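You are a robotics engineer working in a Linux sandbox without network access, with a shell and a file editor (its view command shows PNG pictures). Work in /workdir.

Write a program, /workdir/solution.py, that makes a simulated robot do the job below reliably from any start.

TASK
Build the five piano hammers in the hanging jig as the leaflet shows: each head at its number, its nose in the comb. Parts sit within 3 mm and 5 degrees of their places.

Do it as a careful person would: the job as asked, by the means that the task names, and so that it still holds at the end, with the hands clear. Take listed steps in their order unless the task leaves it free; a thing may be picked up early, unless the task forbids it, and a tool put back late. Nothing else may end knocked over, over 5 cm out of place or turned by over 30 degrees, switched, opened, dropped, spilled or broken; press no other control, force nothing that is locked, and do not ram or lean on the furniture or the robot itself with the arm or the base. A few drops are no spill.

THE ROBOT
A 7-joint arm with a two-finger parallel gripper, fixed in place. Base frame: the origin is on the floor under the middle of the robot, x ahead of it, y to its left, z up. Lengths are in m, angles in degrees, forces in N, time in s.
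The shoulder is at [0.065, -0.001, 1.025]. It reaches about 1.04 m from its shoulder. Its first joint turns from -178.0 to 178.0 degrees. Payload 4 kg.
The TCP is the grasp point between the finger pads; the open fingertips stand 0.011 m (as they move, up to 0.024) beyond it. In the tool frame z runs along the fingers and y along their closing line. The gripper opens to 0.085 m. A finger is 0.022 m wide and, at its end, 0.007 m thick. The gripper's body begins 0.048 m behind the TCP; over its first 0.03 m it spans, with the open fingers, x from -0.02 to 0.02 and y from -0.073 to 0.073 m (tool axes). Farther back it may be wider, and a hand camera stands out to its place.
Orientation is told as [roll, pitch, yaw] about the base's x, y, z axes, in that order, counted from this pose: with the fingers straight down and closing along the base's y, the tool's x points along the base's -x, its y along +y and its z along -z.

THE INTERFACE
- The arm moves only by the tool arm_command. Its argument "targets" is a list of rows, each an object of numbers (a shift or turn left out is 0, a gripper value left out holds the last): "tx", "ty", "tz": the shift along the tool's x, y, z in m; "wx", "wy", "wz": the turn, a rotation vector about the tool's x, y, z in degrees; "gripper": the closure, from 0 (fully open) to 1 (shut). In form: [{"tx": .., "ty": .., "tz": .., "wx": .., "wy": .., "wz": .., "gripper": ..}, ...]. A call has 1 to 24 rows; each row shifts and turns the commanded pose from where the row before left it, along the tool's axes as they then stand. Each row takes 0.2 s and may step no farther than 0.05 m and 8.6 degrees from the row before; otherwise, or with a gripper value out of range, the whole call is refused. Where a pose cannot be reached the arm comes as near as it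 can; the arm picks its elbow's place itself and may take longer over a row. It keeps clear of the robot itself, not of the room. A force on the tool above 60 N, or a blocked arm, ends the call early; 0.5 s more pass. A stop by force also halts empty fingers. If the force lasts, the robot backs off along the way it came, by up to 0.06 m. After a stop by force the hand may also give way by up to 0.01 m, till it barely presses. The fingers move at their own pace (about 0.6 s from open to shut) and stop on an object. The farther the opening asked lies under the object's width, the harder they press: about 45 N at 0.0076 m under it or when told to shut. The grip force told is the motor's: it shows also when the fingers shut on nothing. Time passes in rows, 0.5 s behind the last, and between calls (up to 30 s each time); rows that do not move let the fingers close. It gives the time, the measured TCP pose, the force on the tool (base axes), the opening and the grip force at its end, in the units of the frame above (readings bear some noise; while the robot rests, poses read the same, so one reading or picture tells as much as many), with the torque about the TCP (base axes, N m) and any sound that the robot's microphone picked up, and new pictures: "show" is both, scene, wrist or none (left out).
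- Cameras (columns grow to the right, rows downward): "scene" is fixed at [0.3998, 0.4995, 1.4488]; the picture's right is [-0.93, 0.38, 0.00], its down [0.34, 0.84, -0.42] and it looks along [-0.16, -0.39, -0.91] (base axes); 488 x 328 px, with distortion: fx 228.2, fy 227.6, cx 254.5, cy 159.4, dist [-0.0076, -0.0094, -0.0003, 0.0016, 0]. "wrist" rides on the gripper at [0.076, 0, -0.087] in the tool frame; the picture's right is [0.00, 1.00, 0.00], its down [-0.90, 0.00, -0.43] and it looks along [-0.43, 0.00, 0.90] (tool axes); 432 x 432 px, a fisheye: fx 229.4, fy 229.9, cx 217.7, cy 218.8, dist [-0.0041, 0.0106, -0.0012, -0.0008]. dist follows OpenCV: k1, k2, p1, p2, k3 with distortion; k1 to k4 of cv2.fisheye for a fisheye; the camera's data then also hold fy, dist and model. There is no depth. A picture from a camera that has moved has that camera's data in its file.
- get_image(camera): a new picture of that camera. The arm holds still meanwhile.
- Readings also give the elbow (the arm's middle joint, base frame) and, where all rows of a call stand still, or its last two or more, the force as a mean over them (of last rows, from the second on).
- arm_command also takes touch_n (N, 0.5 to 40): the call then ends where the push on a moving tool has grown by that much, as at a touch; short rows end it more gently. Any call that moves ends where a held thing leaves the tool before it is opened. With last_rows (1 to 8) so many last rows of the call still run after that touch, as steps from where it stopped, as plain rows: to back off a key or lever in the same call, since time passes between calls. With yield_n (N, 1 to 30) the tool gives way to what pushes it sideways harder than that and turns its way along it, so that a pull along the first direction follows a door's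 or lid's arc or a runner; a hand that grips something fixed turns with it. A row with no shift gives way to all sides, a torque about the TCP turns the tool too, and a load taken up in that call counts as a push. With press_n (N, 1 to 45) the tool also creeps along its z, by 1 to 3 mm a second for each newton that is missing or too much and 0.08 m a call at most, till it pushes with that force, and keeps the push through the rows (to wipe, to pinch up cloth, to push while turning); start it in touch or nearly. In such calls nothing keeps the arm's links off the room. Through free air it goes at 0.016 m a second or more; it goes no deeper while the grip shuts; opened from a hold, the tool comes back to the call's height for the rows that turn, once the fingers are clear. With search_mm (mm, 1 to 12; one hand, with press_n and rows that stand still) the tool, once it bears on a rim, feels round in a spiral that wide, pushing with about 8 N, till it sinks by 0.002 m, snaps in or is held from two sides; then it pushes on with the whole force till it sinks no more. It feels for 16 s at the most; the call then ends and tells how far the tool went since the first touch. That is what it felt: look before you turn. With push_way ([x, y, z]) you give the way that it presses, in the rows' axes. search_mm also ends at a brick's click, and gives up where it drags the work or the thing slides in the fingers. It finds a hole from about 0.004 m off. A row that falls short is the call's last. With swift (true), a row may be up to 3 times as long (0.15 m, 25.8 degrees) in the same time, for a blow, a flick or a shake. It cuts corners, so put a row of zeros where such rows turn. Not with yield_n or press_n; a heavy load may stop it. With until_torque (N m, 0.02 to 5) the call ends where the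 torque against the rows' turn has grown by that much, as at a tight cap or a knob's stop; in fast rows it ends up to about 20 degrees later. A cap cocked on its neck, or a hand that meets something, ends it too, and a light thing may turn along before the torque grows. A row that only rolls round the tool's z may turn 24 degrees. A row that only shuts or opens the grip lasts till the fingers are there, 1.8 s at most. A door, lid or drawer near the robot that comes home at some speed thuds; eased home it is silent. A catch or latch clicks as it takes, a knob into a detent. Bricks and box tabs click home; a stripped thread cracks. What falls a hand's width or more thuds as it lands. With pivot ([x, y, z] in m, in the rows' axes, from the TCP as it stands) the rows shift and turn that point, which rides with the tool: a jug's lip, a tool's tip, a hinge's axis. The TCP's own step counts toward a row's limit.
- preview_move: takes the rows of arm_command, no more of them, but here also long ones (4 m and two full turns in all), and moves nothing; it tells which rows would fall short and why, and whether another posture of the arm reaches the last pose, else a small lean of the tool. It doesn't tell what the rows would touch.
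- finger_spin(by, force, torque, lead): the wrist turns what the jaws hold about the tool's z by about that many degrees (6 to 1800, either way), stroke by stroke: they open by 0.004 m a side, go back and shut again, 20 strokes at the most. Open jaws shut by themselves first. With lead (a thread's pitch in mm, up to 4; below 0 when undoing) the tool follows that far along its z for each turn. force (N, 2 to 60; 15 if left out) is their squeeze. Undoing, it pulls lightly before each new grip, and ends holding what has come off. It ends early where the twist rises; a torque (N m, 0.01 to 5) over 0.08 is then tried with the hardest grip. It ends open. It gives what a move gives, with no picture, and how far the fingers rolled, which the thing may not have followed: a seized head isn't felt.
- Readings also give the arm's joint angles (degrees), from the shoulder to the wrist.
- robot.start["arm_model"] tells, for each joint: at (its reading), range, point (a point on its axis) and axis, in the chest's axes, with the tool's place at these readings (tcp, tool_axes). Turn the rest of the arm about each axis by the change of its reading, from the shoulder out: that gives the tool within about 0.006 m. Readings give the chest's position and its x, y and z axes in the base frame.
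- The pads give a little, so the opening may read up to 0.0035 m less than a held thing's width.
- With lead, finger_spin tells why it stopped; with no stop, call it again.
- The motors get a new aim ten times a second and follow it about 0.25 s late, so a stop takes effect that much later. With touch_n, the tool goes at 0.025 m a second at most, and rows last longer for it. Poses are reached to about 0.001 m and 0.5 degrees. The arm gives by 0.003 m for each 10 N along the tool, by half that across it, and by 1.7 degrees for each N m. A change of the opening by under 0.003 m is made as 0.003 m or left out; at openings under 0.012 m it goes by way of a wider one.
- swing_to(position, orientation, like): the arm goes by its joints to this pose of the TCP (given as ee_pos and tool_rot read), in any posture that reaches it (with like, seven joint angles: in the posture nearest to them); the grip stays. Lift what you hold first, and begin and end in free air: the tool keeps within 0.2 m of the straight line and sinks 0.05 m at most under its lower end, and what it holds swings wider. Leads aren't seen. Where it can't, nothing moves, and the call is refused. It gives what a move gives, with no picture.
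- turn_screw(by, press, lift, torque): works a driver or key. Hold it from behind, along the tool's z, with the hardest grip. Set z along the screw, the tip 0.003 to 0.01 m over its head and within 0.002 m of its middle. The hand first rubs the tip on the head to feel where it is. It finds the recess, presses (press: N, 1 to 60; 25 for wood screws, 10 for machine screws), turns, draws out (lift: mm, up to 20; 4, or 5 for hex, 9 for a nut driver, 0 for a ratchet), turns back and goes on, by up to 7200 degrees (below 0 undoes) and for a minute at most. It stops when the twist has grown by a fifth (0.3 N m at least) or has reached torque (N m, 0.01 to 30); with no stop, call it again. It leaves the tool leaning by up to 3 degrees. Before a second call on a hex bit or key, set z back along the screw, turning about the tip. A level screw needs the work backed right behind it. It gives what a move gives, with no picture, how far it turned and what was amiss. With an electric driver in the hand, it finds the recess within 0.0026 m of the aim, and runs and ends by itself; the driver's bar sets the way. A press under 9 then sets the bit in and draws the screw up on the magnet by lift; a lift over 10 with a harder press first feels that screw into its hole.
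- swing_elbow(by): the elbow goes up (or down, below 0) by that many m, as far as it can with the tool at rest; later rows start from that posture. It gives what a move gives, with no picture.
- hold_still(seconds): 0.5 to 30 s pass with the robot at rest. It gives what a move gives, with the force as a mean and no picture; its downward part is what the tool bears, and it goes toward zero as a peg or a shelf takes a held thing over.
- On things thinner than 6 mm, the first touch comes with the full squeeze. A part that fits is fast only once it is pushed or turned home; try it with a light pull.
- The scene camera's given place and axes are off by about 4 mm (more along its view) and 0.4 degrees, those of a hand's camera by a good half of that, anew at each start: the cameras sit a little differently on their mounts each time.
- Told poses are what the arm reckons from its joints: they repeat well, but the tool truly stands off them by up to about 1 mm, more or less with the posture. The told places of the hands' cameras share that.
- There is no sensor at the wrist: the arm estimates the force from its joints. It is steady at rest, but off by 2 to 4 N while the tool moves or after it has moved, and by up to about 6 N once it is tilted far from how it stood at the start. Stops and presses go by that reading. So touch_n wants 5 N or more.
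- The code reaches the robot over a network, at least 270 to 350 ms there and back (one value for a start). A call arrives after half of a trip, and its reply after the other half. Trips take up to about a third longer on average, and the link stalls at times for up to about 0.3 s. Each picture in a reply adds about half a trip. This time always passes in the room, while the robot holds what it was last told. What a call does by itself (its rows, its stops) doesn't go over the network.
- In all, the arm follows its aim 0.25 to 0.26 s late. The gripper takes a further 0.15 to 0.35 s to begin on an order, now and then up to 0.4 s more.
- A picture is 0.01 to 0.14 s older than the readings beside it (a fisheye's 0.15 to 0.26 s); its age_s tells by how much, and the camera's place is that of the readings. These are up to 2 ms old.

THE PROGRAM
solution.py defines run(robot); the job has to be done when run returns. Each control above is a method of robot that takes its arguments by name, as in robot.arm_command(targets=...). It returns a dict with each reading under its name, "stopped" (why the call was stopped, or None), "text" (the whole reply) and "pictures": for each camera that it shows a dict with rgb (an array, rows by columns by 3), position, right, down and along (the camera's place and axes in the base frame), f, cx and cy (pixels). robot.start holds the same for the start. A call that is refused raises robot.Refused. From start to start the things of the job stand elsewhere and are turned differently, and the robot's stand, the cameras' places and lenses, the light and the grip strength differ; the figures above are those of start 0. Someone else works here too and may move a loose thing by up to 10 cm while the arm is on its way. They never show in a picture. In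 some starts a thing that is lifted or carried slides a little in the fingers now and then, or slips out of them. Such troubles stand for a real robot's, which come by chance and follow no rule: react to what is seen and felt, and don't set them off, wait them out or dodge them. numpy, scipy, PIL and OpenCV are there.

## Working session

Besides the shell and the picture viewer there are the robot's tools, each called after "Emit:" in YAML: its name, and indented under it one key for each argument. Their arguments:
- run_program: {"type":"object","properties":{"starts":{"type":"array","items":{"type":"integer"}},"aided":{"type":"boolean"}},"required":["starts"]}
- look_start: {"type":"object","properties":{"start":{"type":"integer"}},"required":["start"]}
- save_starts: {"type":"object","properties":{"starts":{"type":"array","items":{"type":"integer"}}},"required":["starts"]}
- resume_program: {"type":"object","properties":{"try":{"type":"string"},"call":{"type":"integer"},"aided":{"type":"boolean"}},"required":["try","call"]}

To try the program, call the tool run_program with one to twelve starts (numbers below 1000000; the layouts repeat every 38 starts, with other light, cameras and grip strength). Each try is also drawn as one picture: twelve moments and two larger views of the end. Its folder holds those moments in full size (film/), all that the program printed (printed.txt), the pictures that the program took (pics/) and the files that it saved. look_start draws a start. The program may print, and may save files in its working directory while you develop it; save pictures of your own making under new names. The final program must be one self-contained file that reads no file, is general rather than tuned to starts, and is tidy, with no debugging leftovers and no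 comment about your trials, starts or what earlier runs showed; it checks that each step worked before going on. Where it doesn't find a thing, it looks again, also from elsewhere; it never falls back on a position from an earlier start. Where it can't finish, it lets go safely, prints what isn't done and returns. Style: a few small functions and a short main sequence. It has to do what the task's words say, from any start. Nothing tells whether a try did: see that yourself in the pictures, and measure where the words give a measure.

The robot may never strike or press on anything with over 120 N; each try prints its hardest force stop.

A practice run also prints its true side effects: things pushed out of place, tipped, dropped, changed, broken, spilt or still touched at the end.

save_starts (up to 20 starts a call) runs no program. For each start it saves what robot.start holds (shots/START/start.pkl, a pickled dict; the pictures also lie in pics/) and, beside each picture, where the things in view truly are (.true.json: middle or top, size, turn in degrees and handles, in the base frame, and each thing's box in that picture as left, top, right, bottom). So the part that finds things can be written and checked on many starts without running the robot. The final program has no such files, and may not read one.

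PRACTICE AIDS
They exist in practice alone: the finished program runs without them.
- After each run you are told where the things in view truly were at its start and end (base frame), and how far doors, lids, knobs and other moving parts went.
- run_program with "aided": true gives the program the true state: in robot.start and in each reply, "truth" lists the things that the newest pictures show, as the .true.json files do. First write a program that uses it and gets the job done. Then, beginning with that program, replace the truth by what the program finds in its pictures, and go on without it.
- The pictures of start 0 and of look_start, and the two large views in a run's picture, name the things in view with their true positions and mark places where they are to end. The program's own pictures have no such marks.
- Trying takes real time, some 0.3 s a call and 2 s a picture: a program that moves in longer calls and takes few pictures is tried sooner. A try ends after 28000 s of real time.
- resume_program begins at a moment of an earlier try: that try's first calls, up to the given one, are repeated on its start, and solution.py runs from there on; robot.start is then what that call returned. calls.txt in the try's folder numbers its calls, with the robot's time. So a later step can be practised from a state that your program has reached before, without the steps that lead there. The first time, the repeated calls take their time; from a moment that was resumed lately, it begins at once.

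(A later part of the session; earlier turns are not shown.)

```bash
cd /workdir && cat src/p7*; cat xd.py; cat lg.sh; cat tq.py
```

```text
# ---------------------------------------------------------------- handling parts

# Where the further attempts at a hole aim: along and across the hand.
FURTHER_AIMS = [(0, 0), (0, 0), (1.5, 0), (-1.5, 0), (0, 1.3), (0, -1.3), (3, 0), (-3, 0)]
PRESS_HEIGHT = 8  # how far over the first touch the hand begins to feel its way down


def inspect(bench, part, planned):
    """Come down close over a part and measure it there."""
    bench.rise()
    bench.arm.grip(planned.opening)
    views = [bench.look_from(planned.top)]
    bench.check_below(planned, views)
    bench.descent = planned
    sights = [bench.sight(view, part) for view in views + bench.views_below()]
    seen = refit(planned.part, sights)
    note("  inspect", difference(planned.part.pose, seen.pose).round(1), "low %.1f" % lowest(part.shape, seen.pose), "edges %.2f" % edge_support(seen, sights))  #DEV
    if part.shape is not SHANK and not borne_out(seen, sights):
        other = fit_part(part.shape, part.middle, sights)
        seen = other if support(other, sights) > support(seen, sights) + 0.1 else seen
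    if edge_support(seen, sights) < 0.42 or norm(difference(planned.part.pose, seen.pose)) > 12:
        bench.doubt(part)
        raise Setback(f"the {part.shape.name} does not lie as it seemed to")
    height = lowest(part.shape, seen.pose)
    part.pose = shifted(seen.pose, -height * UP) if abs(height) < 1.5 else seen.pose


def centred(held, contact):
    """A part's pose in the tool frame once the pads have squared it up."""
    T = held @ contact.pose
    square = Rotation.align_vectors([(0, np.sign(T[1, 1]), 0)], [T[:3, 1]])[0].as_matrix()
    return frame(T[:3, 3] * (1, 0, 1), square @ T[:3, :3]) @ inv(contact.pose)


def pick(bench, plan):
    """Close the fingers on a part as planned. For a lying shank the fingertips first feel for the table."""
    arm, part, width = bench.arm, plan.part, plan.contact.width
    inspect(bench, part, plan.taking)
    tool = part.pose @ plan.taking.grasp
    tool = shifted(tool, max(0, 1 - lowest(hand_shape(round(width)), tool)) * UP)
    reach = bench.space(part).reach(part, inv(part.pose) @ tool, width, DRAWS)
    if not reach:
        raise Setback(f"there is no room to take the {part.shape.name}")
    if reach.opening != plan.taking.opening:
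        arm.grip(reach.opening)
    bench.descent = reach
    for height in (STRAIGHT_LIFT, DRAW_LIFT, 0):
        arm.move(reach.above(height), step=10, touch_n=10)
    if part.shape is SHANK and abs(tilt(part.pose) - 90) < 10:
        arm.press(0, 1)
    held = inv(arm.pose) @ part.pose
    note("  at", difference(arm.pose, tool).round(1))  #DEV
    arm.grip(0)
    note("  gripped", arm.reading["grip_width"], "force", arm.reading["wrist_force"])  #DEV
    if not -3.5 < arm.opening - width < 2.5:
        arm.grip(reach.opening)
        raise Setback(f"the fingers missed the {part.shape.name}")
    bench.loose.remove(part)
    arm.load = part.at(centred(held, plan.contact))


def slides(load, pads):
    """Poses to which its weight may have drawn and swung the load between the pads."""
    down, lever = -pads[2, :3] * (1, 0, 1), placed(inv(pads), load.middle[None])[0]
    swing = np.clip(np.degrees(np.arctan2(np.cross(lever, down)[1], lever @ down)), -30, 30)
    steps = [(*drop * down, 0, share * swing, 0) for drop, share in lattice(range(13), np.linspace(0, 1, 16))]
    return pads @ twist(steps) @ inv(pads) @ load.pose


def measure_load(bench, views):
    """Find how the part sits in the fingers now; it may have slid. It shows at the same pixels in all views."""
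    load, tool = bench.arm.load, views[0].hand.pose
    sights = [bench.sight(view, load) for view in views]
    for sight in sights:
        sight.view = copy(sight.view)
        sight.view.pose = views[0].pose
    shape, pads = load.shape, tool @ pose(z=fingertip(bench.arm.opening) - 8)
    poses = slides(load.at(tool @ load.pose), pads)
    marks = merits(shape, poses, sights, shape.faces, shape.edges)
    marks[0] += 0.08 * colour_match(shape.faces, poses[:1], sights)[1, 0]
    seen = fit_edges(load.at(poses[marks.argmax()]), sights, (0.7, 0.3, 0.7, 0.3, 1, 0.3), pivot=pads)
    note("  load", "SLID" * int(marks.argmax() > 0), difference(inv(poses[0]) @ pads, inv(seen.pose) @ pads).round(1), "%.2f" % edge_support(seen, sights))  #DEV
    load.pose = inv(tool) @ seen.pose


def bring_down(bench):
    """Bring the load to looking height, changing the reach if it has slid; gives the pictures from there."""
    arm = bench.arm
    for _ in range(3):
        views, planned = bench.views_below(), bench.descent
        measure_load(bench, views)
        if norm(difference(planned.grasp, inv(arm.load.pose))) < 5:
            return views
        reach = bench.space().best_reach(arm.load.shape, planned.part.pose[None], 0, inv(arm.load.pose), arm.opening)
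        if not reach:
            break
        bench.descent = reach
    raise Setback(f"the {arm.load.shape.name} has slid too far in the fingers")


def take_aim(bench, seat, views):
    """The pose at which the held part would be home, by what the views show of the thing that takes it."""
    sights = [bench.sight(view) for view in views]
    jig = fit_edges(bench.jig, sights, (1, 1, 0.3, 0.01, 0.01, 0.3), (2, 1.5, 1.5))
    home = jig.pose @ seat.pose
    note("  jig", difference(bench.jig.pose, jig.pose).round(2), "%.2f" % edge_support(jig, sights))  #DEV
    if not seat.under:
        return home
    under = bench.seated[seat.under]
    leeway = (0.7, 0.7, 0.2, 0.5, 0.5, 2) if under.shape is BUTT else (0.5, 0.5, 0.2, 1.5, 1.5, 0.01)
    fits = [fit_edges(guess, sights, leeway, (4, 3, 2, 1.5, 1.5)) for guess in (under, under.at(jig.pose @ seat.under.pose))]
    under.pose = max(fits, key=lambda fit: edge_support(fit, sights)).pose
    off = difference(home, under.pose @ inv(seat.under.pose) @ seat.pose)
    note("  under", difference(jig.pose @ seat.under.pose, under.pose).round(2), "mouth", off[:3].round(2), "%.2f" % edge_support(under, sights))  #DEV
    return home @ pose(*off[:2], yaw=-off[1] if seat.shape in HEADS else 0)


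def insert(bench, seat):
    """Push the held part into its seat, aiming anew after each miss."""
    arm, spin = bench.arm, inv(bench.jig.pose @ seat.pose) @ bench.descent.part.pose
    for aim in FURTHER_AIMS:
        views = bring_down(bench)
        views.append(arm.look(bench.descent.above(STRAIGHT_LIFT), step=15, touch_n=10))
        measure_load(bench, views)
        tool = take_aim(bench, seat, views) @ spin @ inv(arm.load.pose)
        across = unit(tool[:3, 1] * (1, 1, 0))
        tool = shifted(tool, aim[0] * np.cross(across, UP) + aim[1] * across)
        for height in (STRAIGHT_LIFT, seat.depth + PRESS_HEIGHT):
            arm.move(shifted(tool, height * UP), step=10, touch_n=10)
        note("  at", difference(arm.pose, shifted(tool, (seat.depth + PRESS_HEIGHT) * UP)).round(1))  #DEV
        way = arm.pose[2, 3] - tool[2, 3]
        short = way - arm.press(way, 2.8)
        note("  short %.1f" % short)  #DEV
        if short < seat.depth / 2 - 1:
            return
        if short > seat.depth - 2:
            arm.load.pose = inv(arm.pose) @ shifted(arm.pose @ arm.load.pose, (seat.depth - short) * UP)
        arm.move(shifted(tool, STRAIGHT_LIFT * UP), step=10)
    raise Setback(f"the {seat.name} would not go in")


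def release(bench):
    """Let go, back off and take pictures of the part."""
    arm, reach = bench.arm, bench.descent
    arm.grip(reach.opening)
    reach.tool = arm.pose
    arm.move(reach.above(STRAIGHT_LIFT), step=15)
    return [bench.sight(view) for view in bench.views_below()]


def fit_in(bench, reach, seat):
    """Put the held part into its seat, let go and see that it stays there."""
    bench.carry(reach)
    insert(bench, seat)
    sights, home = release(bench), bench.jig.pose @ seat.pose
    guess = Thing(seat.shape, home @ pose(2, pitch=3) if seat.shape in HEADS else home)
    part = fit_edges(guess, sights, (1.5, 1.5, 1, 2, 2, 0.01 if seat.shape is SHANK else 2), (5, 3, 2, 1.5, 1.5))
    note("  seated", difference(home, part.pose).round(1), "%.2f" % edge_support(part, sights))  #DEV
    bench.seated[seat] = part
    if edge_support(part, sights) < 0.45:
        raise Setback(f"the {seat.name} may not have stayed in its place")


def set_down(bench, reach):
    """Lower the held part until it touches the table, let go and see how it came to rest."""
    arm, shape = bench.arm, reach.part.shape
    bench.carry(reach)
    bench.check_below(reach, bring_down(bench))
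    for height in (STRAIGHT_LIFT, PRESS_HEIGHT):
        arm.move(shifted(reach.part.pose, height * UP) @ inv(arm.load.pose), step=10, touch_n=10)
    arm.press(PRESS_HEIGHT, 1)
    spots = reach.part.middle * (1, 1, 0) + lattice(range(-60, 61, 4), range(-60, 61, 4), TABLE_HEIGHT + np.array([4, 12, 22]))
    part = next(find_parts(shape, release(bench), spots, bench.doubts), None)
    bench.loose += filter(None, [part])
    if not part or shape is not SHANK and abs(tilt(part.pose) - tilt(reach.part.pose)) > 30:
        raise Setback(f"the {shape.name} did not stay as it was put")
    part.disorder = int(tilt(part.pose) > 30)


def empty_hand(bench):
    """Go up, and put down on a free spot what is still in the fingers: upright, else lying, else as it is held."""
    bench.rise()
    arm, load, space = bench.arm, bench.arm.load, bench.space()
    if load:
        turns = [pose(pitch=pitch) @ FINGERS_DOWN @ load.pose for pitch in (-60, 60, 0)]
        for rest in [rest for rest, _ in rests(load.shape)] + [resting(load.shape, turn) for turn in turns]:
            goals, costs = space.free_places(bench.spots([0], 15, -70), arm.pose[:3, 3], rest)
            if reach := space.placing(load.shape, goals, costs + lean_cost(rest @ inv(load.pose)), inv(load.pose), arm.opening):
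                return set_down(bench, reach)
        raise Setback(f"there is no room to put the {load.shape.name} down")


# ---------------------------------------------------------------- the job

@dataclass(eq=False)
class Seat:
    """A part's place in the jig's frame, how deep it goes in there, and the seat of the part that takes it."""
    name: str
    shape: Shape
    pose: np.ndarray
    depth: float
    under: "Seat" = None


BUTT_SEATS = [Seat(f"butt {number}", BUTT, pose(0, y, 16), 12) for number, y in zip(NUMBERS, POCKETS)]
SHANK_SEATS = [Seat(f"shank {number}", SHANK, seat.pose @ pose(z=22), 14, seat) for number, seat in zip(NUMBERS, BUTT_SEATS)]
HEAD_SEATS = [Seat(head.name, head, seat.pose @ pose(z=112), 10, seat) for head, seat in zip(HEADS, SHANK_SEATS)]
SEATS = BUTT_SEATS + SHANK_SEATS + HEAD_SEATS
PATIENCE = 7  # how often one step is taken up anew


def best_move(bench, part, seat, limit, *ignored):
    """The cheapest way on for a part: into the seat, or to a free spot where it is in less disorder.
    Gives the transfer and the seat that it fills, or None."""
    space, contacts, best = bench.space(part, *ignored), CONTACTS[part.shape], None
    if part.shape is seat.shape:
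        goals = alike(Thing(seat.shape, bench.jig.pose @ seat.pose))
        if plan := space.transfer(part, contacts[:1], goals, np.zeros(len(goals)), limit):
            best, limit = (plan, seat), plan.placing.cost
    for rest, disorder in rests(part.shape):
        detour = 8 + 10 * disorder
        if disorder < part.disorder and detour < limit:
            goals, costs = space.free_places(bench.spots([0], 15, -70), part.middle, rest)
            if plan := space.transfer(part, contacts, goals, costs + detour, limit):
                best, limit = (plan, None), plan.placing.cost
    return best


def crowds_jig(bench, part):
    """Whether a loose part lies on the jig or close beside it."""
    x, y, z = placed(inv(bench.jig.pose), placed(part.pose, part.shape.cloud)).T
    return z.max() < 70 and np.hypot(x, np.maximum(abs(y) - POCKETS[0], 0)).min() < 85


def next_move(bench, seat):
    """What to do toward filling a seat: clear the jig, else move the seat's part, else a part that is in its way."""
    loose = sorted((part for part in bench.loose if part.shape in PARTS), key=lambda part: norm(part.middle - bench.jig.middle))
    wanted = [part for part in loose if part.shape is seat.shape]
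    crowding = [part for part in loose if crowds_jig(bench, part)]
    for parts, limit in ((crowding, 50), (wanted, 8), (wanted, 50)):
        for part in parts:
            if move := best_move(bench, part, seat, limit):
                return move
    for part in wanted:
        near = [other for other in loose if other is not part and norm(other.middle - part.middle) < 110]
        if best_move(bench, part, seat, 50, *near):
            for other in sorted(near, key=lambda other: norm(other.middle - part.middle)):
                if move := best_move(bench, other, seat, 50):
                    return move
    for part in wanted:
        bench.doubt(part)
    raise Setback(f"no part for {seat.name} is within reach")


def open_seats(bench):
    return [seat for seat in SEATS if seat not in bench.seated]


def build(bench):
    """Fill the open seats in the leaflet's order."""
    while seats := open_seats(bench):
        plan, seat = next_move(bench, seats[0])
        note("MOVE", plan.part.shape.name, "to", seat.name if seat else (placed(inv(bench.jig.pose), plan.placing.part.middle[None])[0].round(), "tilt %.0f" % tilt(plan.placing.part.pose)), "t", bench.arm.reading["t"], "w", plan.contact.width, "cost %.1f %.1f" % (plan.taking.cost, plan.placing.cost), "lean %.0f %.0f" % (180 - tilt(plan.taking.tool), 180 - tilt(plan.placing.tool)))  #DEV
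        pick(bench, plan)
        if seat:
            fit_in(bench, plan.placing, seat)
        else:
            set_down(bench, plan.placing)


def run(robot):
    bench, setbacks = Bench(Arm(robot)), Counter()
    while setbacks[len(bench.seated)] < PATIENCE:
        try:
            empty_hand(bench)
            bench.survey()
            if not open_seats(bench):
                print("All five hammers stand in the jig.")
                return
            build(bench)
        except (Setback, robot.Refused) as setback:
            print(f"Looking again, because {setback}.")
        setbacks[len(bench.seated)] += 1
    with suppress(Setback, robot.Refused):
        empty_hand(bench)
        bench.rise()
    print("Not done:", ", ".join(seat.name for seat in open_seats(bench)) or "the last check")

PATIENCE = 3
_R = np.random.default_rng()
_todo = {s.name for group in (BUTT_SEATS, SHANK_SEATS, HEAD_SEATS) for s in _R.choice(group, 1 + (group is SHANK_SEATS), replace=False)}
_fit_in, _swing = fit_in, Arm.swing
Arm.drop = False
def fit_in(bench, reach, seat):
    if seat.name in _todo:
        _todo.remove(seat.name); bench.arm.drop = True
    _fit_in(bench, reach, seat)
def swing(self, tools, angles):
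    if self.load and self.drop and (_R.random() < 0.6 or self.drop == 2):
        j = _R.integers(4); self.drop = False
        _swing(self, tools[:j + 1], self.angles + (angles - self.angles) * (j + 1) / 4)
        lost = self.load; note("DROP", lost.shape.name, self.pose[:3, 3].round())
        self.grip(self.opening + 12); self.grip(0)
        raise Setback(f"the {lost.shape.name} was dropped for practice")
    if self.load and self.drop: self.drop = 2
    _swing(self, tools, angles)
Arm.swing = swing
for r in "$@"; do echo == $r; grep -E "PRINT|Trace|Error|END|gone \[\(|askew|stopped|refused|off |DROP|SLID|MOVE.*(array|cost [0-9][0-9]|cost [3-9])" runs/$r/out.txt | sed 's/array//; s/Looking again, because//' | cut -c1-150 | uniq -f1; done
"""tq.py kind n: plans the recovery of parts dropped at random round the jig"""
from tf import *
from scipy.spatial import ConvexHull
R=np.random.default_rng(int(sys.argv[3]) if sys.argv[3:] else 1)
def staged(run,n):
    b=load_bench(run)
    for seat in SEATS[:n+1]:
        b.loose.remove(next(p for p in b.loose if p.shape is seat.shape))
    for seat in SEATS[:n]: b.seated[seat]=Thing(seat.shape,b.jig.pose@seat.pose)
    return b
def hit(b,p,m=-.3):
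    c=placed(p.pose,p.shape.cloud)
    return min(t.gap(c).min() for t in b.things())<m
def floor(things,P,top):
    h=np.zeros(len(P))
    for t in things:
        for pr in t.shape.prisms:
            if placed(t.pose,pr.corners)[:,2].min()>740+top: continue
            for z in np.arange(60,0,-1.): h=np.maximum(h,z*(pr.gap(placed(inv(t.pose),np.c_[P[:,:2],np.full(len(P),740+z)]))<0))
    return h
def dropped(b,shape):
    while True:
        c=placed(b.jig.pose,np.array([[R.uniform(-130,110),R.uniform(-190,190),0]]))[0];yaw=R.uniform(0,360)
        if shape is SHANK:
            s=np.linspace(-57,57,39);P=c+np.outer(s,[np.cos(np.radians(yaw)),np.sin(np.radians(yaw)),0]);h=floor(b.things(),P,R.choice([14,60]))
            best=min(((np.max(h-k*s),k) for k in np.linspace(-.8,.8,161)))
            p=Thing(SHANK,pose(c[0],c[1],740+best[0]+3.2,yaw=yaw)@pose(pitch=90-np.degrees(np.arctan(best[1])))@pose(z=-57.5))
            if abs(best[1])<1e-6: p.pose=shifted(p.pose,-.6*UP)
        else:
            w=stances(shape)[R.choice([1,2,1,2,1,2,3,4] if shape is BUTT else [1,2,1,2,0,3])]
            T=pose(*c,yaw=yaw)@resting(shape,w);h=floor(b.things(),placed(T,shape.corners),14)
            if np.ptp(h)>1.5: continue
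            p=Thing(shape,shifted(T,(h.max()+.7*(h.max()>0))*UP))
        if not hit(b,p): return p
def recover(b,p,seat):
    out=[];b.loose=[t for t in b.loose if t.shape is not seat.shape]+[p] if p.shape in(BUTT,SHANK) and False else b.loose+[p]
    keep=[t for t in b.loose if t.shape is p.shape and t is not p]
    for t in keep: b.loose.remove(t);b.clutter=np.vstack([b.clutter,placed(t.pose,t.shape.cloud)])
    for _ in range(5):
        t0=time.process_time()
        try: plan,s=next_move(b,seat)
        except Setback as e: return out+['FAIL %.0fs'%(time.process_time()-t0)]
        b.loose.remove(plan.part)
        out.append('%s>%s c%.0f/%.0f l%.0f/%.0f w%.0f%s %.0fs'%(plan.part.shape.name[:4],'seat' if s else 'T%.0f'%tilt(plan.placing.part.pose),plan.taking.cost,plan.placing.cost,180-tilt(plan.taking.tool),180-tilt(plan.placing.tool),plan.contact.width,' draw'*int(plan.taking.draw.any()),time.process_time()-t0))
        if s: return out
        b.loose.append(Thing(plan.part.shape,plan.placing.part.pose,int(tilt(plan.placing.part.pose)>30)))
    return out+['LOOP']
if __name__=='__main__':
    kind=['butt','shank','head'].index(sys.argv[1]);RS=runs(['015*']);fails=[]
    for i in range(int(sys.argv[2])):
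        run=R.choice(RS);n=5*kind+R.integers(5);b=staged(run,n);p=dropped(b,SEATS[n].shape);L=inv(b.jig.pose)@p.pose
        d=L[:3,2] if kind==1 else L[:3,0]
        o=recover(b,p,SEATS[n])
        print(i,run[-2:],n,placed(L,p.shape.middle[None])[0].round(),'tilt %.0f dir %.0f'%(tilt(p.pose),np.degrees(np.arctan2(d[1],d[0]))),*o,sep=' | ',flush=True)
        if o[-1][:4] in('FAIL','LOOP'): fails.append((run,n,p.pose))
    pickle.dump(fails,open('fails_%s.pkl'%sys.argv[1],'wb'))
```

```bash
cd /workdir && python build.py && cp -r src src_020
```

```text
(no output)
```

Emit:
run_program:
  starts: [155,157,161,182,189,154]
  aided: true

```text
start 155: the program ran to its end; ended at 1873 s after 946 calls; force stops 0; side effects: none; picture: runs/020_start155/film.png
truly, at the start (base frame, m): hammer butt middle [0.242, 0.415, 0.758], turned -131.0 degrees; hammer shank middle [0.36, 0.368, 0.803], turned -86.0 degrees; hammer head middle [0.589, -0.085, 0.756], turned 144.0 degrees; hammer butt middle [0.269, 0.287, 0.758], turned -62.0 degrees; hammer shank middle [0.4, 0.371, 0.803], turned -86.0 degrees; hammer head middle [0.31, 0.067, 0.754], turned -86.0 degrees; hammer butt middle [0.464, 0.31, 0.758], turned 98.0 degrees; hammer shank middle [0.44, 0.374, 0.803], turned -86.0 degrees; hammer head middle [0.576, -0.013, 0.778], turned -144.0 degrees; hammer butt middle [0.579, 0.187, 0.758], turned -54.0 degrees; hammer shank middle [0.48, 0.376, 0.803], turned -86.0 degrees; hammer head middle [0.469, -0.091, 0.778], turned -144.0 degrees; hammer butt middle [0.589, 0.306, 0.758], turned -60.0 degrees; hammer shank middle [0.52, 0.379, 0.803], turned -86.0 degrees; hammer head middle [0.505, -0.065, 0.778], turned -144.0 degrees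; shank block middle [0.44, 0.374, 0.754], turned -86.0 degrees
truly, at the end (base frame, m): hammer butt middle [0.417, 0.17, 0.774], turned -90.0 degrees; hammer shank middle [0.431, 0.128, 0.835], turned -150.0 degrees; hammer head middle [0.454, 0.254, 0.888], turned -90.0 degrees; hammer butt middle [0.417, 0.212, 0.774], turned -90.0 degrees; hammer head middle [0.454, 0.211, 0.888], turned -90.0 degrees; hammer butt middle [0.417, 0.254, 0.774], turned -90.0 degrees; hammer shank middle [0.431, 0.254, 0.835], turned 150.0 degrees; hammer head middle [0.454, 0.17, 0.888], turned -92.0 degrees; hammer butt middle [0.417, 0.128, 0.774], turned -90.0 degrees; hammer head middle [0.454, 0.129, 0.888], turned -90.0 degrees; hammer butt middle [0.417, 0.086, 0.774], turned -90.0 degrees; hammer shank middle [0.431, 0.086, 0.836], turned 120.0 degrees; hammer head middle [0.454, 0.086, 0.888], turned -90.0 degrees; peg board middle [0.504, -0.062, 0.761], turned -54.0 degrees; soft pedal middle [0.391, -0.225, 0.748], turned -90.0 degrees; shank block middle [0.441, 0.374, 0.754], turned -86.0 degrees

start 157: the program ran to its end; ended at 2865 s after 1082 calls; force stops 0; side effects: none; picture: runs/020_start157/film.png
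truly, at the start (base frame, m): hammer butt middle [0.235, 0.157, 0.758], turned -178.0 degrees; hammer shank middle [0.3, 0.284, 0.803], turned -83.0 degrees; hammer head middle [0.495, -0.091, 0.756], turned 71.0 degrees; hammer butt middle [0.422, 0.351, 0.758], turned 90.0 degrees; hammer shank middle [0.339, 0.289, 0.803], turned -83.0 degrees; hammer head middle [0.28, -0.159, 0.755], turned -12.0 degrees; hammer butt middle [0.38, 0.216, 0.758], turned -39.0 degrees; hammer shank middle [0.379, 0.294, 0.803], turned -83.0 degrees; hammer head middle [0.489, -0.218, 0.778], turned 168.0 degrees; hammer butt middle [0.532, 0.242, 0.758], turned 11.0 degrees; hammer shank middle [0.419, 0.298, 0.803], turned -83.0 degrees; hammer head middle [0.36, -0.19, 0.778], turned 168.0 degrees; hammer butt middle [0.584, 0.119, 0.758], turned 156.0 degrees; hammer shank middle [0.459, 0.303, 0.803], turned -83.0 degrees; hammer head middle [0.403, -0.199, 0.778], turned 168.0 degrees
truly, at the end (base frame, m): hammer butt middle [0.417, 0.112, 0.774], turned -90.0 degrees; hammer shank middle [0.43, -0.014, 0.835], turned 180.0 degrees; hammer head middle [0.454, 0.154, 0.888], turned -90.0 degrees; hammer butt middle [0.417, 0.028, 0.774], turned -90.0 degrees; hammer shank middle [0.43, 0.028, 0.835], turned 121.0 degrees; hammer head middle [0.28, -0.159, 0.755], turned -12.0 degrees; hammer butt middle [0.417, 0.154, 0.774], turned -90.0 degrees; hammer shank middle [0.43, 0.07, 0.835], turned 120.0 degrees; hammer head middle [0.489, -0.218, 0.778], turned 168.0 degrees; hammer butt middle [0.417, 0.07, 0.774], turned -90.0 degrees; hammer shank middle [0.431, 0.154, 0.835], turned -149.0 degrees; hammer head middle [0.36, -0.19, 0.778], turned 168.0 degrees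; hammer butt middle [0.417, -0.014, 0.774], turned -90.0 degrees; hammer shank middle [0.43, 0.112, 0.835], turned -150.0 degrees; hammer head middle [0.403, -0.199, 0.778], turned 168.0 degrees; peg board middle [0.404, -0.197, 0.761], turned -102.0 degrees

start 161: the program ran to its end; ended at 2309 s after 884 calls; force stops 0; side effects: none; picture: runs/020_start161/film.png
truly, at the start (base frame, m): hammer butt middle [0.33, 0.223, 0.758], turned -169.0 degrees; hammer shank middle [0.24, 0.391, 0.803], turned -48.0 degrees; hammer head middle [0.587, 0.205, 0.754], turned 136.0 degrees; hammer butt middle [0.445, 0.073, 0.758], turned -107.0 degrees; hammer shank middle [0.27, 0.418, 0.803], turned -48.0 degrees; hammer head middle [0.625, -0.034, 0.754], turned 36.0 degrees; hammer butt middle [0.606, 0.36, 0.758], turned 1.0 degrees; hammer shank middle [0.3, 0.444, 0.803], turned -48.0 degrees; hammer head middle [0.737, 0.18, 0.778], turned -132.0 degrees; hammer butt middle [0.364, 0.261, 0.758], turned 43.0 degrees; hammer shank middle [0.33, 0.471, 0.803], turned -48.0 degrees; hammer head middle [0.648, 0.082, 0.778], turned -132.0 degrees; hammer butt middle [0.5, 0.581, 0.758], turned -32.0 degrees; hammer shank middle [0.36, 0.498, 0.803], turned -48.0 degrees; hammer head middle [0.678, 0.115, 0.778], turned -132.0 degrees
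truly, at the end (base frame, m): hammer butt middle [0.428, 0.303, 0.774], turned -45.0 degrees; hammer shank middle [0.527, 0.223, 0.836], turned -45.0 degrees; hammer head middle [0.413, 0.158, 0.745], turned 30.0 degrees; hammer butt middle [0.457, 0.273, 0.774], turned -45.0 degrees; hammer shank middle [0.496, 0.253, 0.835], turned 18.0 degrees; hammer head middle [0.625, -0.034, 0.754], turned 36.0 degrees; hammer butt middle [0.517, 0.215, 0.774], turned -45.0 degrees; hammer head middle [0.737, 0.18, 0.778], turned -132.0 degrees; hammer butt middle [0.398, 0.333, 0.774], turned -45.0 degrees; hammer head middle [0.648, 0.082, 0.778], turned -132.0 degrees; hammer butt middle [0.487, 0.244, 0.774], turned -45.0 degrees; hammer shank middle [0.466, 0.282, 0.835], turned 45.0 degrees; hammer head middle [0.678, 0.115, 0.778], turned -132.0 degrees; peg board middle [0.677, 0.116, 0.761], turned -42.0 degrees; shank block middle [0.299, 0.443, 0.754], turned -48.0 degrees; soft pedal middle [0.718, -0.024, 0.748], turned -45.0 degrees

start 182: the program ran to its end; ended at 2415 s after 1017 calls; force stops 0; side effects: none; picture: runs/020_start182/film.png
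truly, at the start (base frame, m): hammer butt middle [0.29, 0.503, 0.758], turned -66.0 degrees; hammer shank middle [0.306, 0.387, 0.803], turned -81.0 degrees; hammer head middle [0.538, -0.096, 0.756], turned 149.0 degrees; hammer butt middle [0.648, 0.416, 0.758], turned -2.0 degrees; hammer shank middle [0.346, 0.393, 0.803], turned -81.0 degrees; hammer head middle [0.258, -0.036, 0.752], turned -73.0 degrees; hammer butt middle [0.425, 0.207, 0.758], turned 40.0 degrees; hammer shank middle [0.385, 0.4, 0.803], turned -81.0 degrees; hammer head middle [0.504, 0.004, 0.778], turned -180.0 degrees; hammer butt middle [0.483, 0.498, 0.758], turned -58.0 degrees; hammer shank middle [0.425, 0.406, 0.803], turned -81.0 degrees; hammer head middle [0.372, 0.003, 0.778], turned -180.0 degrees; hammer butt middle [0.619, 0.177, 0.758], turned -119.0 degrees; hammer shank middle [0.464, 0.412, 0.803], turned -81.0 degrees; hammer head middle [0.416, 0.004, 0.778], turned -180.0 degrees; peg board middle [0.416, 0.005, 0.761], turned -90.0 degrees
truly, at the end (base frame, m): hammer butt middle [0.467, 0.178, 0.774], turned -90.0 degrees; hammer shank middle [0.481, 0.136, 0.836], turned -151.0 degrees; hammer head middle [0.504, 0.304, 0.888], turned -90.0 degrees; hammer butt middle [0.467, 0.262, 0.774], turned -90.0 degrees; hammer shank middle [0.481, 0.178, 0.835], turned -151.0 degrees; hammer head middle [0.504, 0.263, 0.888], turned -90.0 degrees; hammer butt middle [0.467, 0.304, 0.774], turned -90.0 degrees; hammer head middle [0.504, 0.221, 0.888], turned -90.0 degrees; hammer butt middle [0.467, 0.22, 0.774], turned -90.0 degrees; hammer head middle [0.504, 0.178, 0.888], turned -91.0 degrees; hammer butt middle [0.467, 0.136, 0.774], turned -90.0 degrees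; hammer shank middle [0.481, 0.304, 0.835], turned 150.0 degrees; hammer head middle [0.504, 0.137, 0.888], turned -90.0 degrees; peg board middle [0.416, 0.005, 0.761], turned -90.0 degrees; shank block middle [0.385, 0.4, 0.754], turned -81.0 degrees; soft pedal middle [0.441, -0.174, 0.748], turned -90.0 degrees

start 189: the program ran to its end; ended at 1548 s after 753 calls; force stops 0; side effects: none; picture: runs/020_start189/film.png
truly, at the start (base frame, m): hammer butt middle [0.13, -0.29, 0.758], turned -90.0 degrees; hammer shank middle [0.271, -0.308, 0.803], turned -173.0 degrees; hammer head middle [-0.052, -0.383, 0.768], turned 177.0 degrees; hammer butt middle [0.154, -0.585, 0.758], turned 83.0 degrees; hammer shank middle [0.276, -0.347, 0.803], turned -173.0 degrees; hammer head middle [-0.15, -0.217, 0.754], turned -18.0 degrees; hammer butt middle [0.2, -0.321, 0.758], turned -17.0 degrees; hammer shank middle [0.281, -0.387, 0.803], turned -173.0 degrees; hammer head middle [-0.174, -0.519, 0.778], turned 103.0 degrees; hammer butt middle [0.052, -0.551, 0.758], turned -29.0 degrees; hammer shank middle [0.285, -0.427, 0.803], turned -173.0 degrees; hammer head middle [-0.204, -0.391, 0.778], turned 103.0 degrees; hammer butt middle [0.343, -0.375, 0.758], turned 21.0 degrees; hammer shank middle [0.29, -0.466, 0.803], turned -173.0 degrees; hammer head middle [-0.194, -0.434, 0.778], turned 103.0 degrees; treble key block middle [0.527, -0.362, 0.784], turned -180.0 degrees
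truly, at the end (base frame, m): hammer butt middle [0.154, -0.367, 0.774], turned -180.0 degrees; hammer shank middle [0.028, -0.381, 0.835], turned -90.0 degrees; hammer head middle [0.155, -0.404, 0.888], turned -180.0 degrees; hammer butt middle [0.028, -0.367, 0.774], turned 180.0 degrees; hammer head middle [0.113, -0.404, 0.888], turned -180.0 degrees; hammer butt middle [0.112, -0.367, 0.774], turned -180.0 degrees; hammer head middle [0.071, -0.404, 0.888], turned -180.0 degrees; hammer butt middle [0.07, -0.367, 0.774], turned 180.0 degrees; hammer head middle [0.028, -0.404, 0.888], turned -179.0 degrees; hammer butt middle [-0.014, -0.367, 0.774], turned 180.0 degrees; hammer shank middle [-0.015, -0.381, 0.836], turned -91.0 degrees; hammer head middle [-0.015, -0.404, 0.888], turned -179.0 degrees; peg board middle [-0.192, -0.432, 0.761], turned -167.0 degrees; soft pedal middle [-0.325, -0.341, 0.748], turned 180.0 degrees; shank block middle [0.281, -0.387, 0.754], turned -174.0 degrees; sustain pedal middle [-0.389, -0.319, 0.748], turned 180.0 degrees

start 154: the program ran to its end; ended at 1565 s after 786 calls; force stops 0; side effects: none; picture: runs/020_start154/film.png
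truly, at the start (base frame, m): hammer butt middle [0.283, 0.238, 0.758], turned -52.0 degrees; hammer shank middle [0.357, 0.425, 0.803], turned -65.0 degrees; hammer head middle [0.465, -0.04, 0.778], turned 168.0 degrees; hammer butt middle [0.594, 0.477, 0.758], turned 52.0 degrees; hammer shank middle [0.393, 0.442, 0.803], turned -65.0 degrees; hammer head middle [0.247, -0.038, 0.754], turned 33.0 degrees; hammer butt middle [0.418, 0.355, 0.758], turned 46.0 degrees; hammer shank middle [0.43, 0.459, 0.803], turned -65.0 degrees; hammer head middle [0.508, -0.049, 0.778], turned 168.0 degrees; hammer butt middle [0.348, 0.113, 0.758], turned 78.0 degrees; hammer shank middle [0.466, 0.475, 0.803], turned -65.0 degrees; hammer head middle [0.379, -0.022, 0.778], turned 168.0 degrees; hammer butt middle [0.272, 0.501, 0.758], turned 67.0 degrees; hammer shank middle [0.502, 0.492, 0.803], turned -65.0 degrees; hammer head middle [0.422, -0.031, 0.778], turned 168.0 degrees
truly, at the end (base frame, m): hammer butt middle [0.417, 0.262, 0.774], turned -90.0 degrees; hammer head middle [0.454, 0.304, 0.888], turned -90.0 degrees; hammer butt middle [0.417, 0.136, 0.774], turned -90.0 degrees; hammer head middle [0.454, 0.263, 0.888], turned -90.0 degrees; hammer butt middle [0.417, 0.22, 0.774], turned -90.0 degrees; hammer head middle [0.454, 0.22, 0.888], turned -90.0 degrees; hammer butt middle [0.417, 0.304, 0.774], turned -90.0 degrees; hammer shank middle [0.431, 0.178, 0.836], turned -150.0 degrees; hammer head middle [0.454, 0.178, 0.888], turned -90.0 degrees; hammer butt middle [0.417, 0.178, 0.774], turned -90.0 degrees; hammer shank middle [0.431, 0.135, 0.836], turned -150.0 degrees; hammer head middle [0.454, 0.135, 0.888], turned -89.0 degrees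; peg board middle [0.42, -0.029, 0.761], turned -102.0 degrees; soft pedal middle [0.391, -0.174, 0.748], turned -90.0 degrees; shank block middle [0.43, 0.459, 0.754], turned -65.0 degrees; sustain pedal middle [0.369, -0.239, 0.748], turned -90.0 degrees
```

```bash
cd /workdir && bash lg.sh 020_start155 020_start157 020_start161 020_start182 020_start189 020_start154
```

```text
== 020_start155
[30] MOVE butt to (([-125.,   40.,   18.]), 'tilt 0') t 79.8 w 48 cost 2.0 13.3 lean 15 15
[69] MOVE head 22 to (([175., -65.,  17.]), 'tilt 0') t 192.9 w 10.6 cost 1.1 12.5 lean 8 20
[237] MOVE butt to (([-140.,   70.,   18.]), 'tilt 0') t 506.7 w 12 cost 0.1 10.0 lean 0 0
[318] MOVE butt to (([-140.,   70.,   18.]), 'tilt 0') t 677.5 w 12 cost 0.1 9.9 lean 0 0
[668] MOVE head 1 to (([ 235., -290.,   20.]), 'tilt 0') t 1345.6 w 10.5 cost 2.3 11.4 lean 10 5
[895]   load SLID [-0.3  0.5 -0.2  0.  -0.2  0. ] 0.82
[946] PRINT All five hammers stand in the jig.
[946] END cpu 170
== 020_start157
[74] MOVE head 1 to (([ 160., -185.,   20.]), 'tilt 0') t 205.9 w 10.6 cost 0.4 9.6 lean 10 5
[127]   stopped: the held thing left the tool; the commanded pose is now the measured one
[127] PRINT  the butt slipped out of the fingers.
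[224] MOVE butt to (([130., 235.,  18.]), 'tilt 0') t 625.1 w 12 cost 0.1 9.1 lean 0 0
[306] MOVE butt to (([130., 235.,  18.]), 'tilt 0') t 801.4 w 48 cost 1.1 10.9 lean 0 0
[392] MOVE butt to (([ 175., -290.,   18.]), 'tilt 0') t 981.5 w 48 cost 1.3 10.4 lean 5 5
[541]   load SLID [-0.3  0.3 -3.   0.1 -0.8 -0. ] 0.53
[559]   load SLID [ 0.   0.3  0.1 -0.   3.2 -0. ] 0.75
[760] MOVE head 22 to (([ 175., -260.,   17.]), 'tilt 0') t 1701.6 w 77.2 cost 13.3 24.9 lean 55 40
[769] PRINT  the head 22 does not lie as it seemed to.
[812] MOVE head 22 to (([ 175., -290.,   17.]), 'tilt 0') t 1883.2 w 77.2 cost 13.4 24.8 lean 56 40
[821] PRINT  the head 22 does not lie as it seemed to.
[864] MOVE head 22 to (([ 175., -215.,   17.]), 'tilt 0') t 2064.8 w 77.2 cost 13.3 24.8 lean 55 40
[873] PRINT  the head 22 does not lie as it seemed to.
[916] MOVE head 22 to (([ 175., -215.,   17.]), 'tilt 0') t 2249.6 w 77.2 cost 13.3 24.7 lean 56 40
[925] PRINT  the head 22 does not lie as it seemed to.
[968] MOVE head 22 to (([ 175., -200.,   17.]), 'tilt 0') t 2442.6 w 77.2 cost 13.0 24.5 lean 55 40
[977] PRINT  the head 22 does not lie as it seemed to.
[1020] MOVE head 22 to (([ 190., -260.,   17.]), 'tilt 0') t 2632.6 w 77.2 cost 13.4 24.9 lean 55 40
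[1029] PRINT  the head 22 does not lie as it seemed to.
[1072] MOVE head 22 to (([ 175., -200.,   17.]), 'tilt 0') t 2821.7 w 77.2 cost 13.4 24.9 lean 55 40
[1081] PRINT  the head 22 does not lie as it seemed to.
[1082] PRINT Not done: head 22, head 44, head 66, head 88
[1082] END cpu 320
== 020_start161
[89] MOVE head 1 to (([-125.,  -50.,    5.]), 'tilt 90') t 215.8 w 14.4 cost 5.5 26.7 lean 23 5
[195]   load SLID [-1.8  0.2 -5.8  0.2 -0.2  0.2] 0.63
[246]   load SLID [-1.4  0.2 -1.2 -0.   0.2  0.1] 0.63
[269] MOVE butt to (([-140.,   70.,   18.]), 'tilt 0') t 593.7 w 12 cost 0.1 9.9 lean 0 0
[374]   load SLID [ 0.   0.2 -1.  -0.2 -0.1  0. ] 0.82
[420]   load SLID [ 0.1 -0.3 -1.  -0.2  0.4 -0. ] 0.83
[466]   load SLID [ 0.1 -0.1 -1.9 -0.3  0.   0. ] 0.82
[512]   load SLID [ 0.2 -0.2 -0.9 -0.3  0.4  0. ] 0.85
[557]   load SLID [-0.2  0.3 -1.  -0.3  0.2 -0. ] 0.84
[581] MOVE head 1 to (([-140.,  -35.,   20.]), 'tilt 0') t 1251.8 w 77.2 cost 11.7 22.0 lean 45 45
[588] PRINT  the head 1 does not lie as it seemed to.
[631] MOVE head 1 to (([-155.,  -35.,   20.]), 'tilt 0') t 1421.2 w 77.2 cost 11.7 22.0 lean 45 45
[638] PRINT  the head 1 does not lie as it seemed to.
[680] MOVE head 1 to (([-140.,  -35.,   20.]), 'tilt 0') t 1593.6 w 77.2 cost 11.7 22.0 lean 45 45
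[687] PRINT  the head 1 does not lie as it seemed to.
[729] MOVE head 1 to (([-155.,  -65.,   20.]), 'tilt 0') t 1766.4 w 77.2 cost 11.7 22.1 lean 45 45
[736] PRINT  the head 1 does not lie as it seemed to.
[778] MOVE head 1 to (([-140.,  -50.,   20.]), 'tilt 0') t 1935.4 w 77.2 cost 11.7 22.1 lean 45 45
[785] PRINT  the head 1 does not lie as it seemed to.
[827] MOVE head 1 to (([-140.,  -50.,   20.]), 'tilt 0') t 2104.5 w 77.2 cost 11.7 22.1 lean 45 45
[834] PRINT  the head 1 does not lie as it seemed to.
[876] MOVE head 1 to (([-140.,  -50.,   20.]), 'tilt 0') t 2273.9 w 77.2 cost 11.7 22.0 lean 45 45
[883] PRINT  the head 1 does not lie as it seemed to.
[884] PRINT Not done: head 1, head 22, head 44, head 66, head 88
[884] END cpu 229
== 020_start182
[183] PRINT  the head 22 has moved.
[326] MOVE butt to (([ 160., -200.,   18.]), 'tilt 0') t 923.7 w 12 cost 0.1 9.3 lean 5 5
[622]   load SLID [ 0.5 -0.2 -1.6 -0.1  0.7 -0. ] 0.72
[667]   load SLID [-0.6  0.3 -0.5 -0.3  0.9  0.3] 0.78
[688] PRINT  no part for head 22 is within reach.
[745] MOVE head 22 to (([ 145., -290.,   17.]), 'tilt 0') t 1817.1 w 10.5 cost 4.1 14.8 lean 14 40
[766] PRINT  the head 44 has moved.
[966]   load SLID [-0.1  0.4 -0.9  0.   0.9  0.3] 0.78
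[1017] PRINT All five hammers stand in the jig.
[1017] END cpu 183
== 020_start189
[34] MOVE head 1 to (([ 175., -110.,   20.]), 'tilt 0') t 114.5 w 10.5 cost 3.3 13.5 lean 10 5
[91]   load SLID [-0.7 -1.  -0.3 -0.1  1.2 -0. ] 0.60
[178]   load SLID [-0.5 -0.9  0.2 -0.   1.7 -0.1] 0.59
[400]   load SLID [ 0.4 -0.1 -0.6 -0.1 -0.   0. ] 0.73
[705]   load SLID [-0.1 -0.7  0.7 -0.1 -4.4 -0.3] 0.61
[753] PRINT All five hammers stand in the jig.
[753] END cpu 121
== 020_start154
[31] MOVE butt to (([-155.,  115.,   18.]), 'tilt 0') t 80.6 w 12 cost 0.2 9.9 lean 0 0
[84]   load SLID [-0.8 -0.3  0.  -0.   2.   0.2] 0.57
[215]   load SLID [-0.7 -0.1 -0.2  0.   1.4  0.1] 0.52
[237] MOVE butt to (([-140.,  115.,   18.]), 'tilt 0') t 500.6 w 12 cost 2.5 12.6 lean 20 20
[388]   load SLID [ 0.3 -0.3 -2.7 -0.  -0.2 -0. ] 0.78
[433]   load SLID [-0.3 -0.5 -1.2  0.1  0.8  0. ] 0.71
[478]   load SLID [-0.2 -0.6 -1.   0.1 -0.  -0. ] 0.71
[523]   load SLID [-0.2 -0.5 -2.   0.1 -0.3 -0. ] 0.74
[612]   load SLID [-0.5 -0.1 -1.3 -0.  -2.  -0.1] 0.59
[654]   load SLID [-0.4  0.  -1.  -0.   0.3 -0. ] 0.68
[786] PRINT All five hammers stand in the jig.
[786] END cpu 126
```

```bash
cd /workdir && awk -F'[][]' '$2>=756 && $2<=825' runs/020_start157/out.txt | cut -c1-170 | head -60; echo; awk -F'[][]' '$2>=578 && $2<=640' runs/020_start161/out.txt | cut -c1-170 | head -40; cat show.py; cat rep.py; cat dev.py
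```

```text
[760]   seated [ 3.1 -0.5  0.4  0.1  4.8 -0. ] 0.82
[760] MOVE head 22 to (array([ 175., -260.,   17.]), 'tilt 0') t 1701.6 w 77.2 cost 13.3 24.9 lean 55 40
[765]    still? peg board 1 0.58
[765]    still? head 66 1 0.83
[765]    still? head 88 1 0.83
[765]    still? head 22 1 0.92
[769]   inspect [  -0.6    0.2    0.3 -176.8    0.2    0. ] low 0.6 edges 0.93
[769]    fit head 22 [ 279. -159.  755.] tilt 83 colour 0.91 edges 0.93 views 4
[769] PRINT Looking again, because the head 22 does not lie as it seemed to.
[798]    still? butt 4 0.71
[798]    still? butt 4 0.69
[798]    still? butt 4 0.69
[798]    still? butt 4 0.74
[798]    still? butt 4 0.73
[798]    still? shank 2 0.71
[798]    still? shank 4 0.81
[798]    still? shank 3 0.86
[798]    still? shank 3 0.87
[798]    still? head 1 4 0.79
[798]    still? shank block 4 0.96
[798]    still? head 44 4 0.82
[798]    still? head 66 4 0.90
[798]    still? head 88 4 0.87
[798]   gone []
[798]    still? shank block 4 0.96
[798]    still? head 44 4 0.82
[798]    still? head 66 4 0.90
[798]    still? head 88 4 0.87
[798]    still? head 1 4 0.79
[798]    still? shank 3 0.87
[798]    still? shank 3 0.86
[798]    still? shank 4 0.81
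[798]    still? shank 2 0.71
[798]    still? butt 4 0.73
[798]    still? butt 4 0.74
[798]    still? butt 4 0.69
[798]    still? butt 4 0.69
[798]    still? butt 4 0.71
[812]    fit head 22 [ 280. -159.  755.] tilt 95 colour 0.80 edges 0.75 views 5
[812]   found head 22 [-151. -229.   15.] tilt 95
[812] MOVE head 22 to (array([ 175., -290.,   17.]), 'tilt 0') t 1883.2 w 77.2 cost 13.4 24.8 lean 56 40
[817]    still? peg board 1 0.71
[817]    still? head 66 1 0.82
[817]    still? head 88 1 0.85
[817]    still? head 22 1 0.93
[821]   inspect [  -0.8   -0.1    0.8 -179.2    0.8    0.1] low 0.7 edges 0.89
[821]    fit head 22 [ 279. -160.  755.] tilt 85 colour 0.91 edges 0.89 views 4
[821] PRINT Looking again, because the head 22 does not lie as it seemed to.

[581]   seated [0.3 0.7 0.6 0.9 0.3 0. ] 0.76
[581] MOVE head 1 to (array([-140.,  -35.,   20.]), 'tilt 0') t 1251.8 w 77.2 cost 11.7 22.0 lean 45 45
[585]    still? head 1 1 0.80
[588]   inspect [  -0.9    0.    -1.3 -180.    -0.    -1.3] low 0.0 edges 0.77
[588]    fit head 1 [414. 158. 745.] tilt 90 colour 0.74 edges 0.77 views 3
[588] PRINT Looking again, because the head 1 does not lie as it seemed to.
[617]    still? butt 4 0.73
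[617]    still? butt 4 0.72
[617]    still? butt 4 0.75
[617]    still? butt 4 0.73
[617]    still? butt 4 0.72
[617]    still? shank 3 0.88
[617]    still? shank 2 0.84
[617]    still? shank 2 0.92
[617]    still? shank 2 0.90
[617]    still? shank block 4 0.97
[617]    still? head 44 4 0.85
[617]    still? head 66 4 0.84
[617]    still? head 88 4 0.86
[617]    still? head 22 4 0.89
[617]   gone []
[617]    still? shank block 4 0.97
[617]    still? head 44 4 0.85
[617]    still? head 66 4 0.84
[617]    still? head 88 4 0.86
[617]    still? head 22 4 0.89
[617]    still? shank 2 0.90
[617]    still? shank 2 0.92
[617]    still? shank 2 0.84
[617]    still? shank 3 0.88
[617]    still? butt 4 0.72
[617]    still? butt 4 0.73
[617]    still? butt 4 0.75
[617]    still? butt 4 0.72
[617]    still? butt 4 0.73
[631]    fit head 1 [413. 158. 745.] tilt 90 colour 0.90 edges 0.72 views 5
[631]   found head 1 [-126.  -50.    5.] tilt 90
[631] MOVE head 1 to (array([-155.,  -35.,   20.]), 'tilt 0') t 1421.2 w 77.2 cost 11.7 22.0 lean 45 45
[635]    still? head 1 1 0.82
[638]   inspect [  -0.7    0.    -0.8 -180.    -0.    -0.1] low 0.0 edges 0.77
from rep import *
run=sys.argv[1];C=calls(run)
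for k in range(int(sys.argv[2]),int(sys.argv[3])+1):
    nm,kw,r=C[k]
    if isinstance(r,str): print(k,nm,kw,r);continue
    T=toolpose(r)
    print(k,nm[:5],len(kw.get('targets',[])),{a:b for a,b in kw.items() if a not in('targets','like','position','orientation')},'t%.0f'%r['t'],T[:3,3].round(1),'lean %.0f'%(180-tilt(T)),'w%.1f'%(r['grip_width']*1000),r['wrist_force'],np.round(r['joint angles']).astype(int),(r['stopped'] or '')[:30])
    if r['pictures'] and sys.argv[4:]:
        for t in r.get('truth',[]):
            if t['name'].startswith('hammer') and norm(np.multiply(t['centre'],1000)-T[:3,3])<float(sys.argv[4]): print('      ',t['name'],t['centre'],t['yaw'],t['tilt'],t['foot_top_z'])
from dev import *
def calls(run):
    out=[]
    with open('/workdir/runs/%s/calls.pkl'%run,'rb') as f:
        while True:
            try: out.append(pickle.load(f))
            except Exception: return out
def mount_of(run):
    import re
    l=[l for l in open('/workdir/runs/%s/out.txt'%run) if ' mount ' in l][0];n=[float(x) for x in re.findall(r'-?\d+\.?\d*',l)]
    return pose(*n[1:4],yaw=n[4]),twist(n[5:11])
def views(run,a=0,b=10**9):
    J,m=mount_of(run);out=[]
    for k,(n,kw,r) in enumerate(calls(run)):
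        if a<=k<=b and k and isinstance(r,dict) and r['pictures'].get('wrist'):
            p=r['pictures']['wrist'];v=View(p,m,Thing(hand_shape(min(85,round(r['grip_width']*1000))),toolpose(r)));v.rgb=p['rgb'];v.k=k;v.rd=r;out.append(v)
    return out
import pickle,glob,sys,time,os
_src=''.join(open(f).read() for f in sorted(glob.glob('/workdir/src/p*.py')))+'\nLOG=[]\ndef note(*a): LOG.append(" ".join(map(str,a)))\n'
if not os.path.exists('/workdir/_built.py') or open('/workdir/_built.py').read()!=_src: open('/workdir/_built.py','w').write(_src)
from _built import *
np.set_printoptions(precision=2,suppress=True,linewidth=170)
FLIP=pose(pitch=180)
def toolpose(rd): return pose(*np.multiply(rd['ee_pos'],1000),*rd['tool_rot'])@FLIP
def load(run,mount=np.eye(4)):
    out=[]
    for tag,r,rd in pickle.load(open('/workdir/runs/'+run+'/log.pkl','rb')):
        p=r['pictures']['wrist'];v=View(p,mount,Thing(hand_shape(min(85,round(rd['grip_width']*1000))),toolpose(rd)));v.tag=tag;v.truth=r.get('truth');v.rgb=p['rgb'];v.rd=rd;out.append(v)
    return out
def save(f,im): cv2.imwrite('/workdir/v/'+f,np.ascontiguousarray(im[...,::-1]))
def sheet(ims,f,cols):
    ims=list(ims)
    while len(ims)%cols: ims.append(ims[0]*0)
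    save(f,np.vstack([np.hstack(ims[i:i+cols]) for i in range(0,len(ims),cols)]))
def vis_edges(v,t):
    E=t.shape.edges;c=(inv(t.pose)@v.pose)[:3,3];d=E[:,0]-c;f1=(E[:,2]*d).sum(1)<0;f2=(E[:,3]*d).sum(1)<0
    ok=(f1!=f2)|(f1&((E[:,2]*E[:,3]).sum(1)<.8));P=E[:,0]+.1*(E[:,2]+E[:,3])
    ok&=t.shape.entry(pose(*c),unit(P-c))>norm(P-c,axis=1)-.05
    return E[ok]
def draw(v,things,P=None,h=216,s=1,txt='',col=(255,0,255)):
    c=np.array([216,216]) if P is None else np.clip(v.project(np.array([P],float))[0],0,431).round().astype(int)
    im=cv2.copyMakeBorder(v.rgb,220,220,220,220,0)[c[1]+220-h:c[1]+220+h,c[0]+220-h:c[0]+220+h]
    im=cv2.resize(im,None,fx=s,fy=s,interpolation=cv2.INTER_CUBIC)
    for t in things:
        E=vis_edges(v,t)
        if len(E):
            for q in (v.project(placed(t.pose,E[:,0]))-c+h+.5)*s-.5:
                if abs(q).max()<5000: cv2.circle(im,tuple(q.round().astype(int).tolist()),0 if s<3 else 1,col,-1)
    im=im[::-1,::-1].copy();cv2.putText(im,txt,(3,14),0,.45,(255,255,0),1);return im
```

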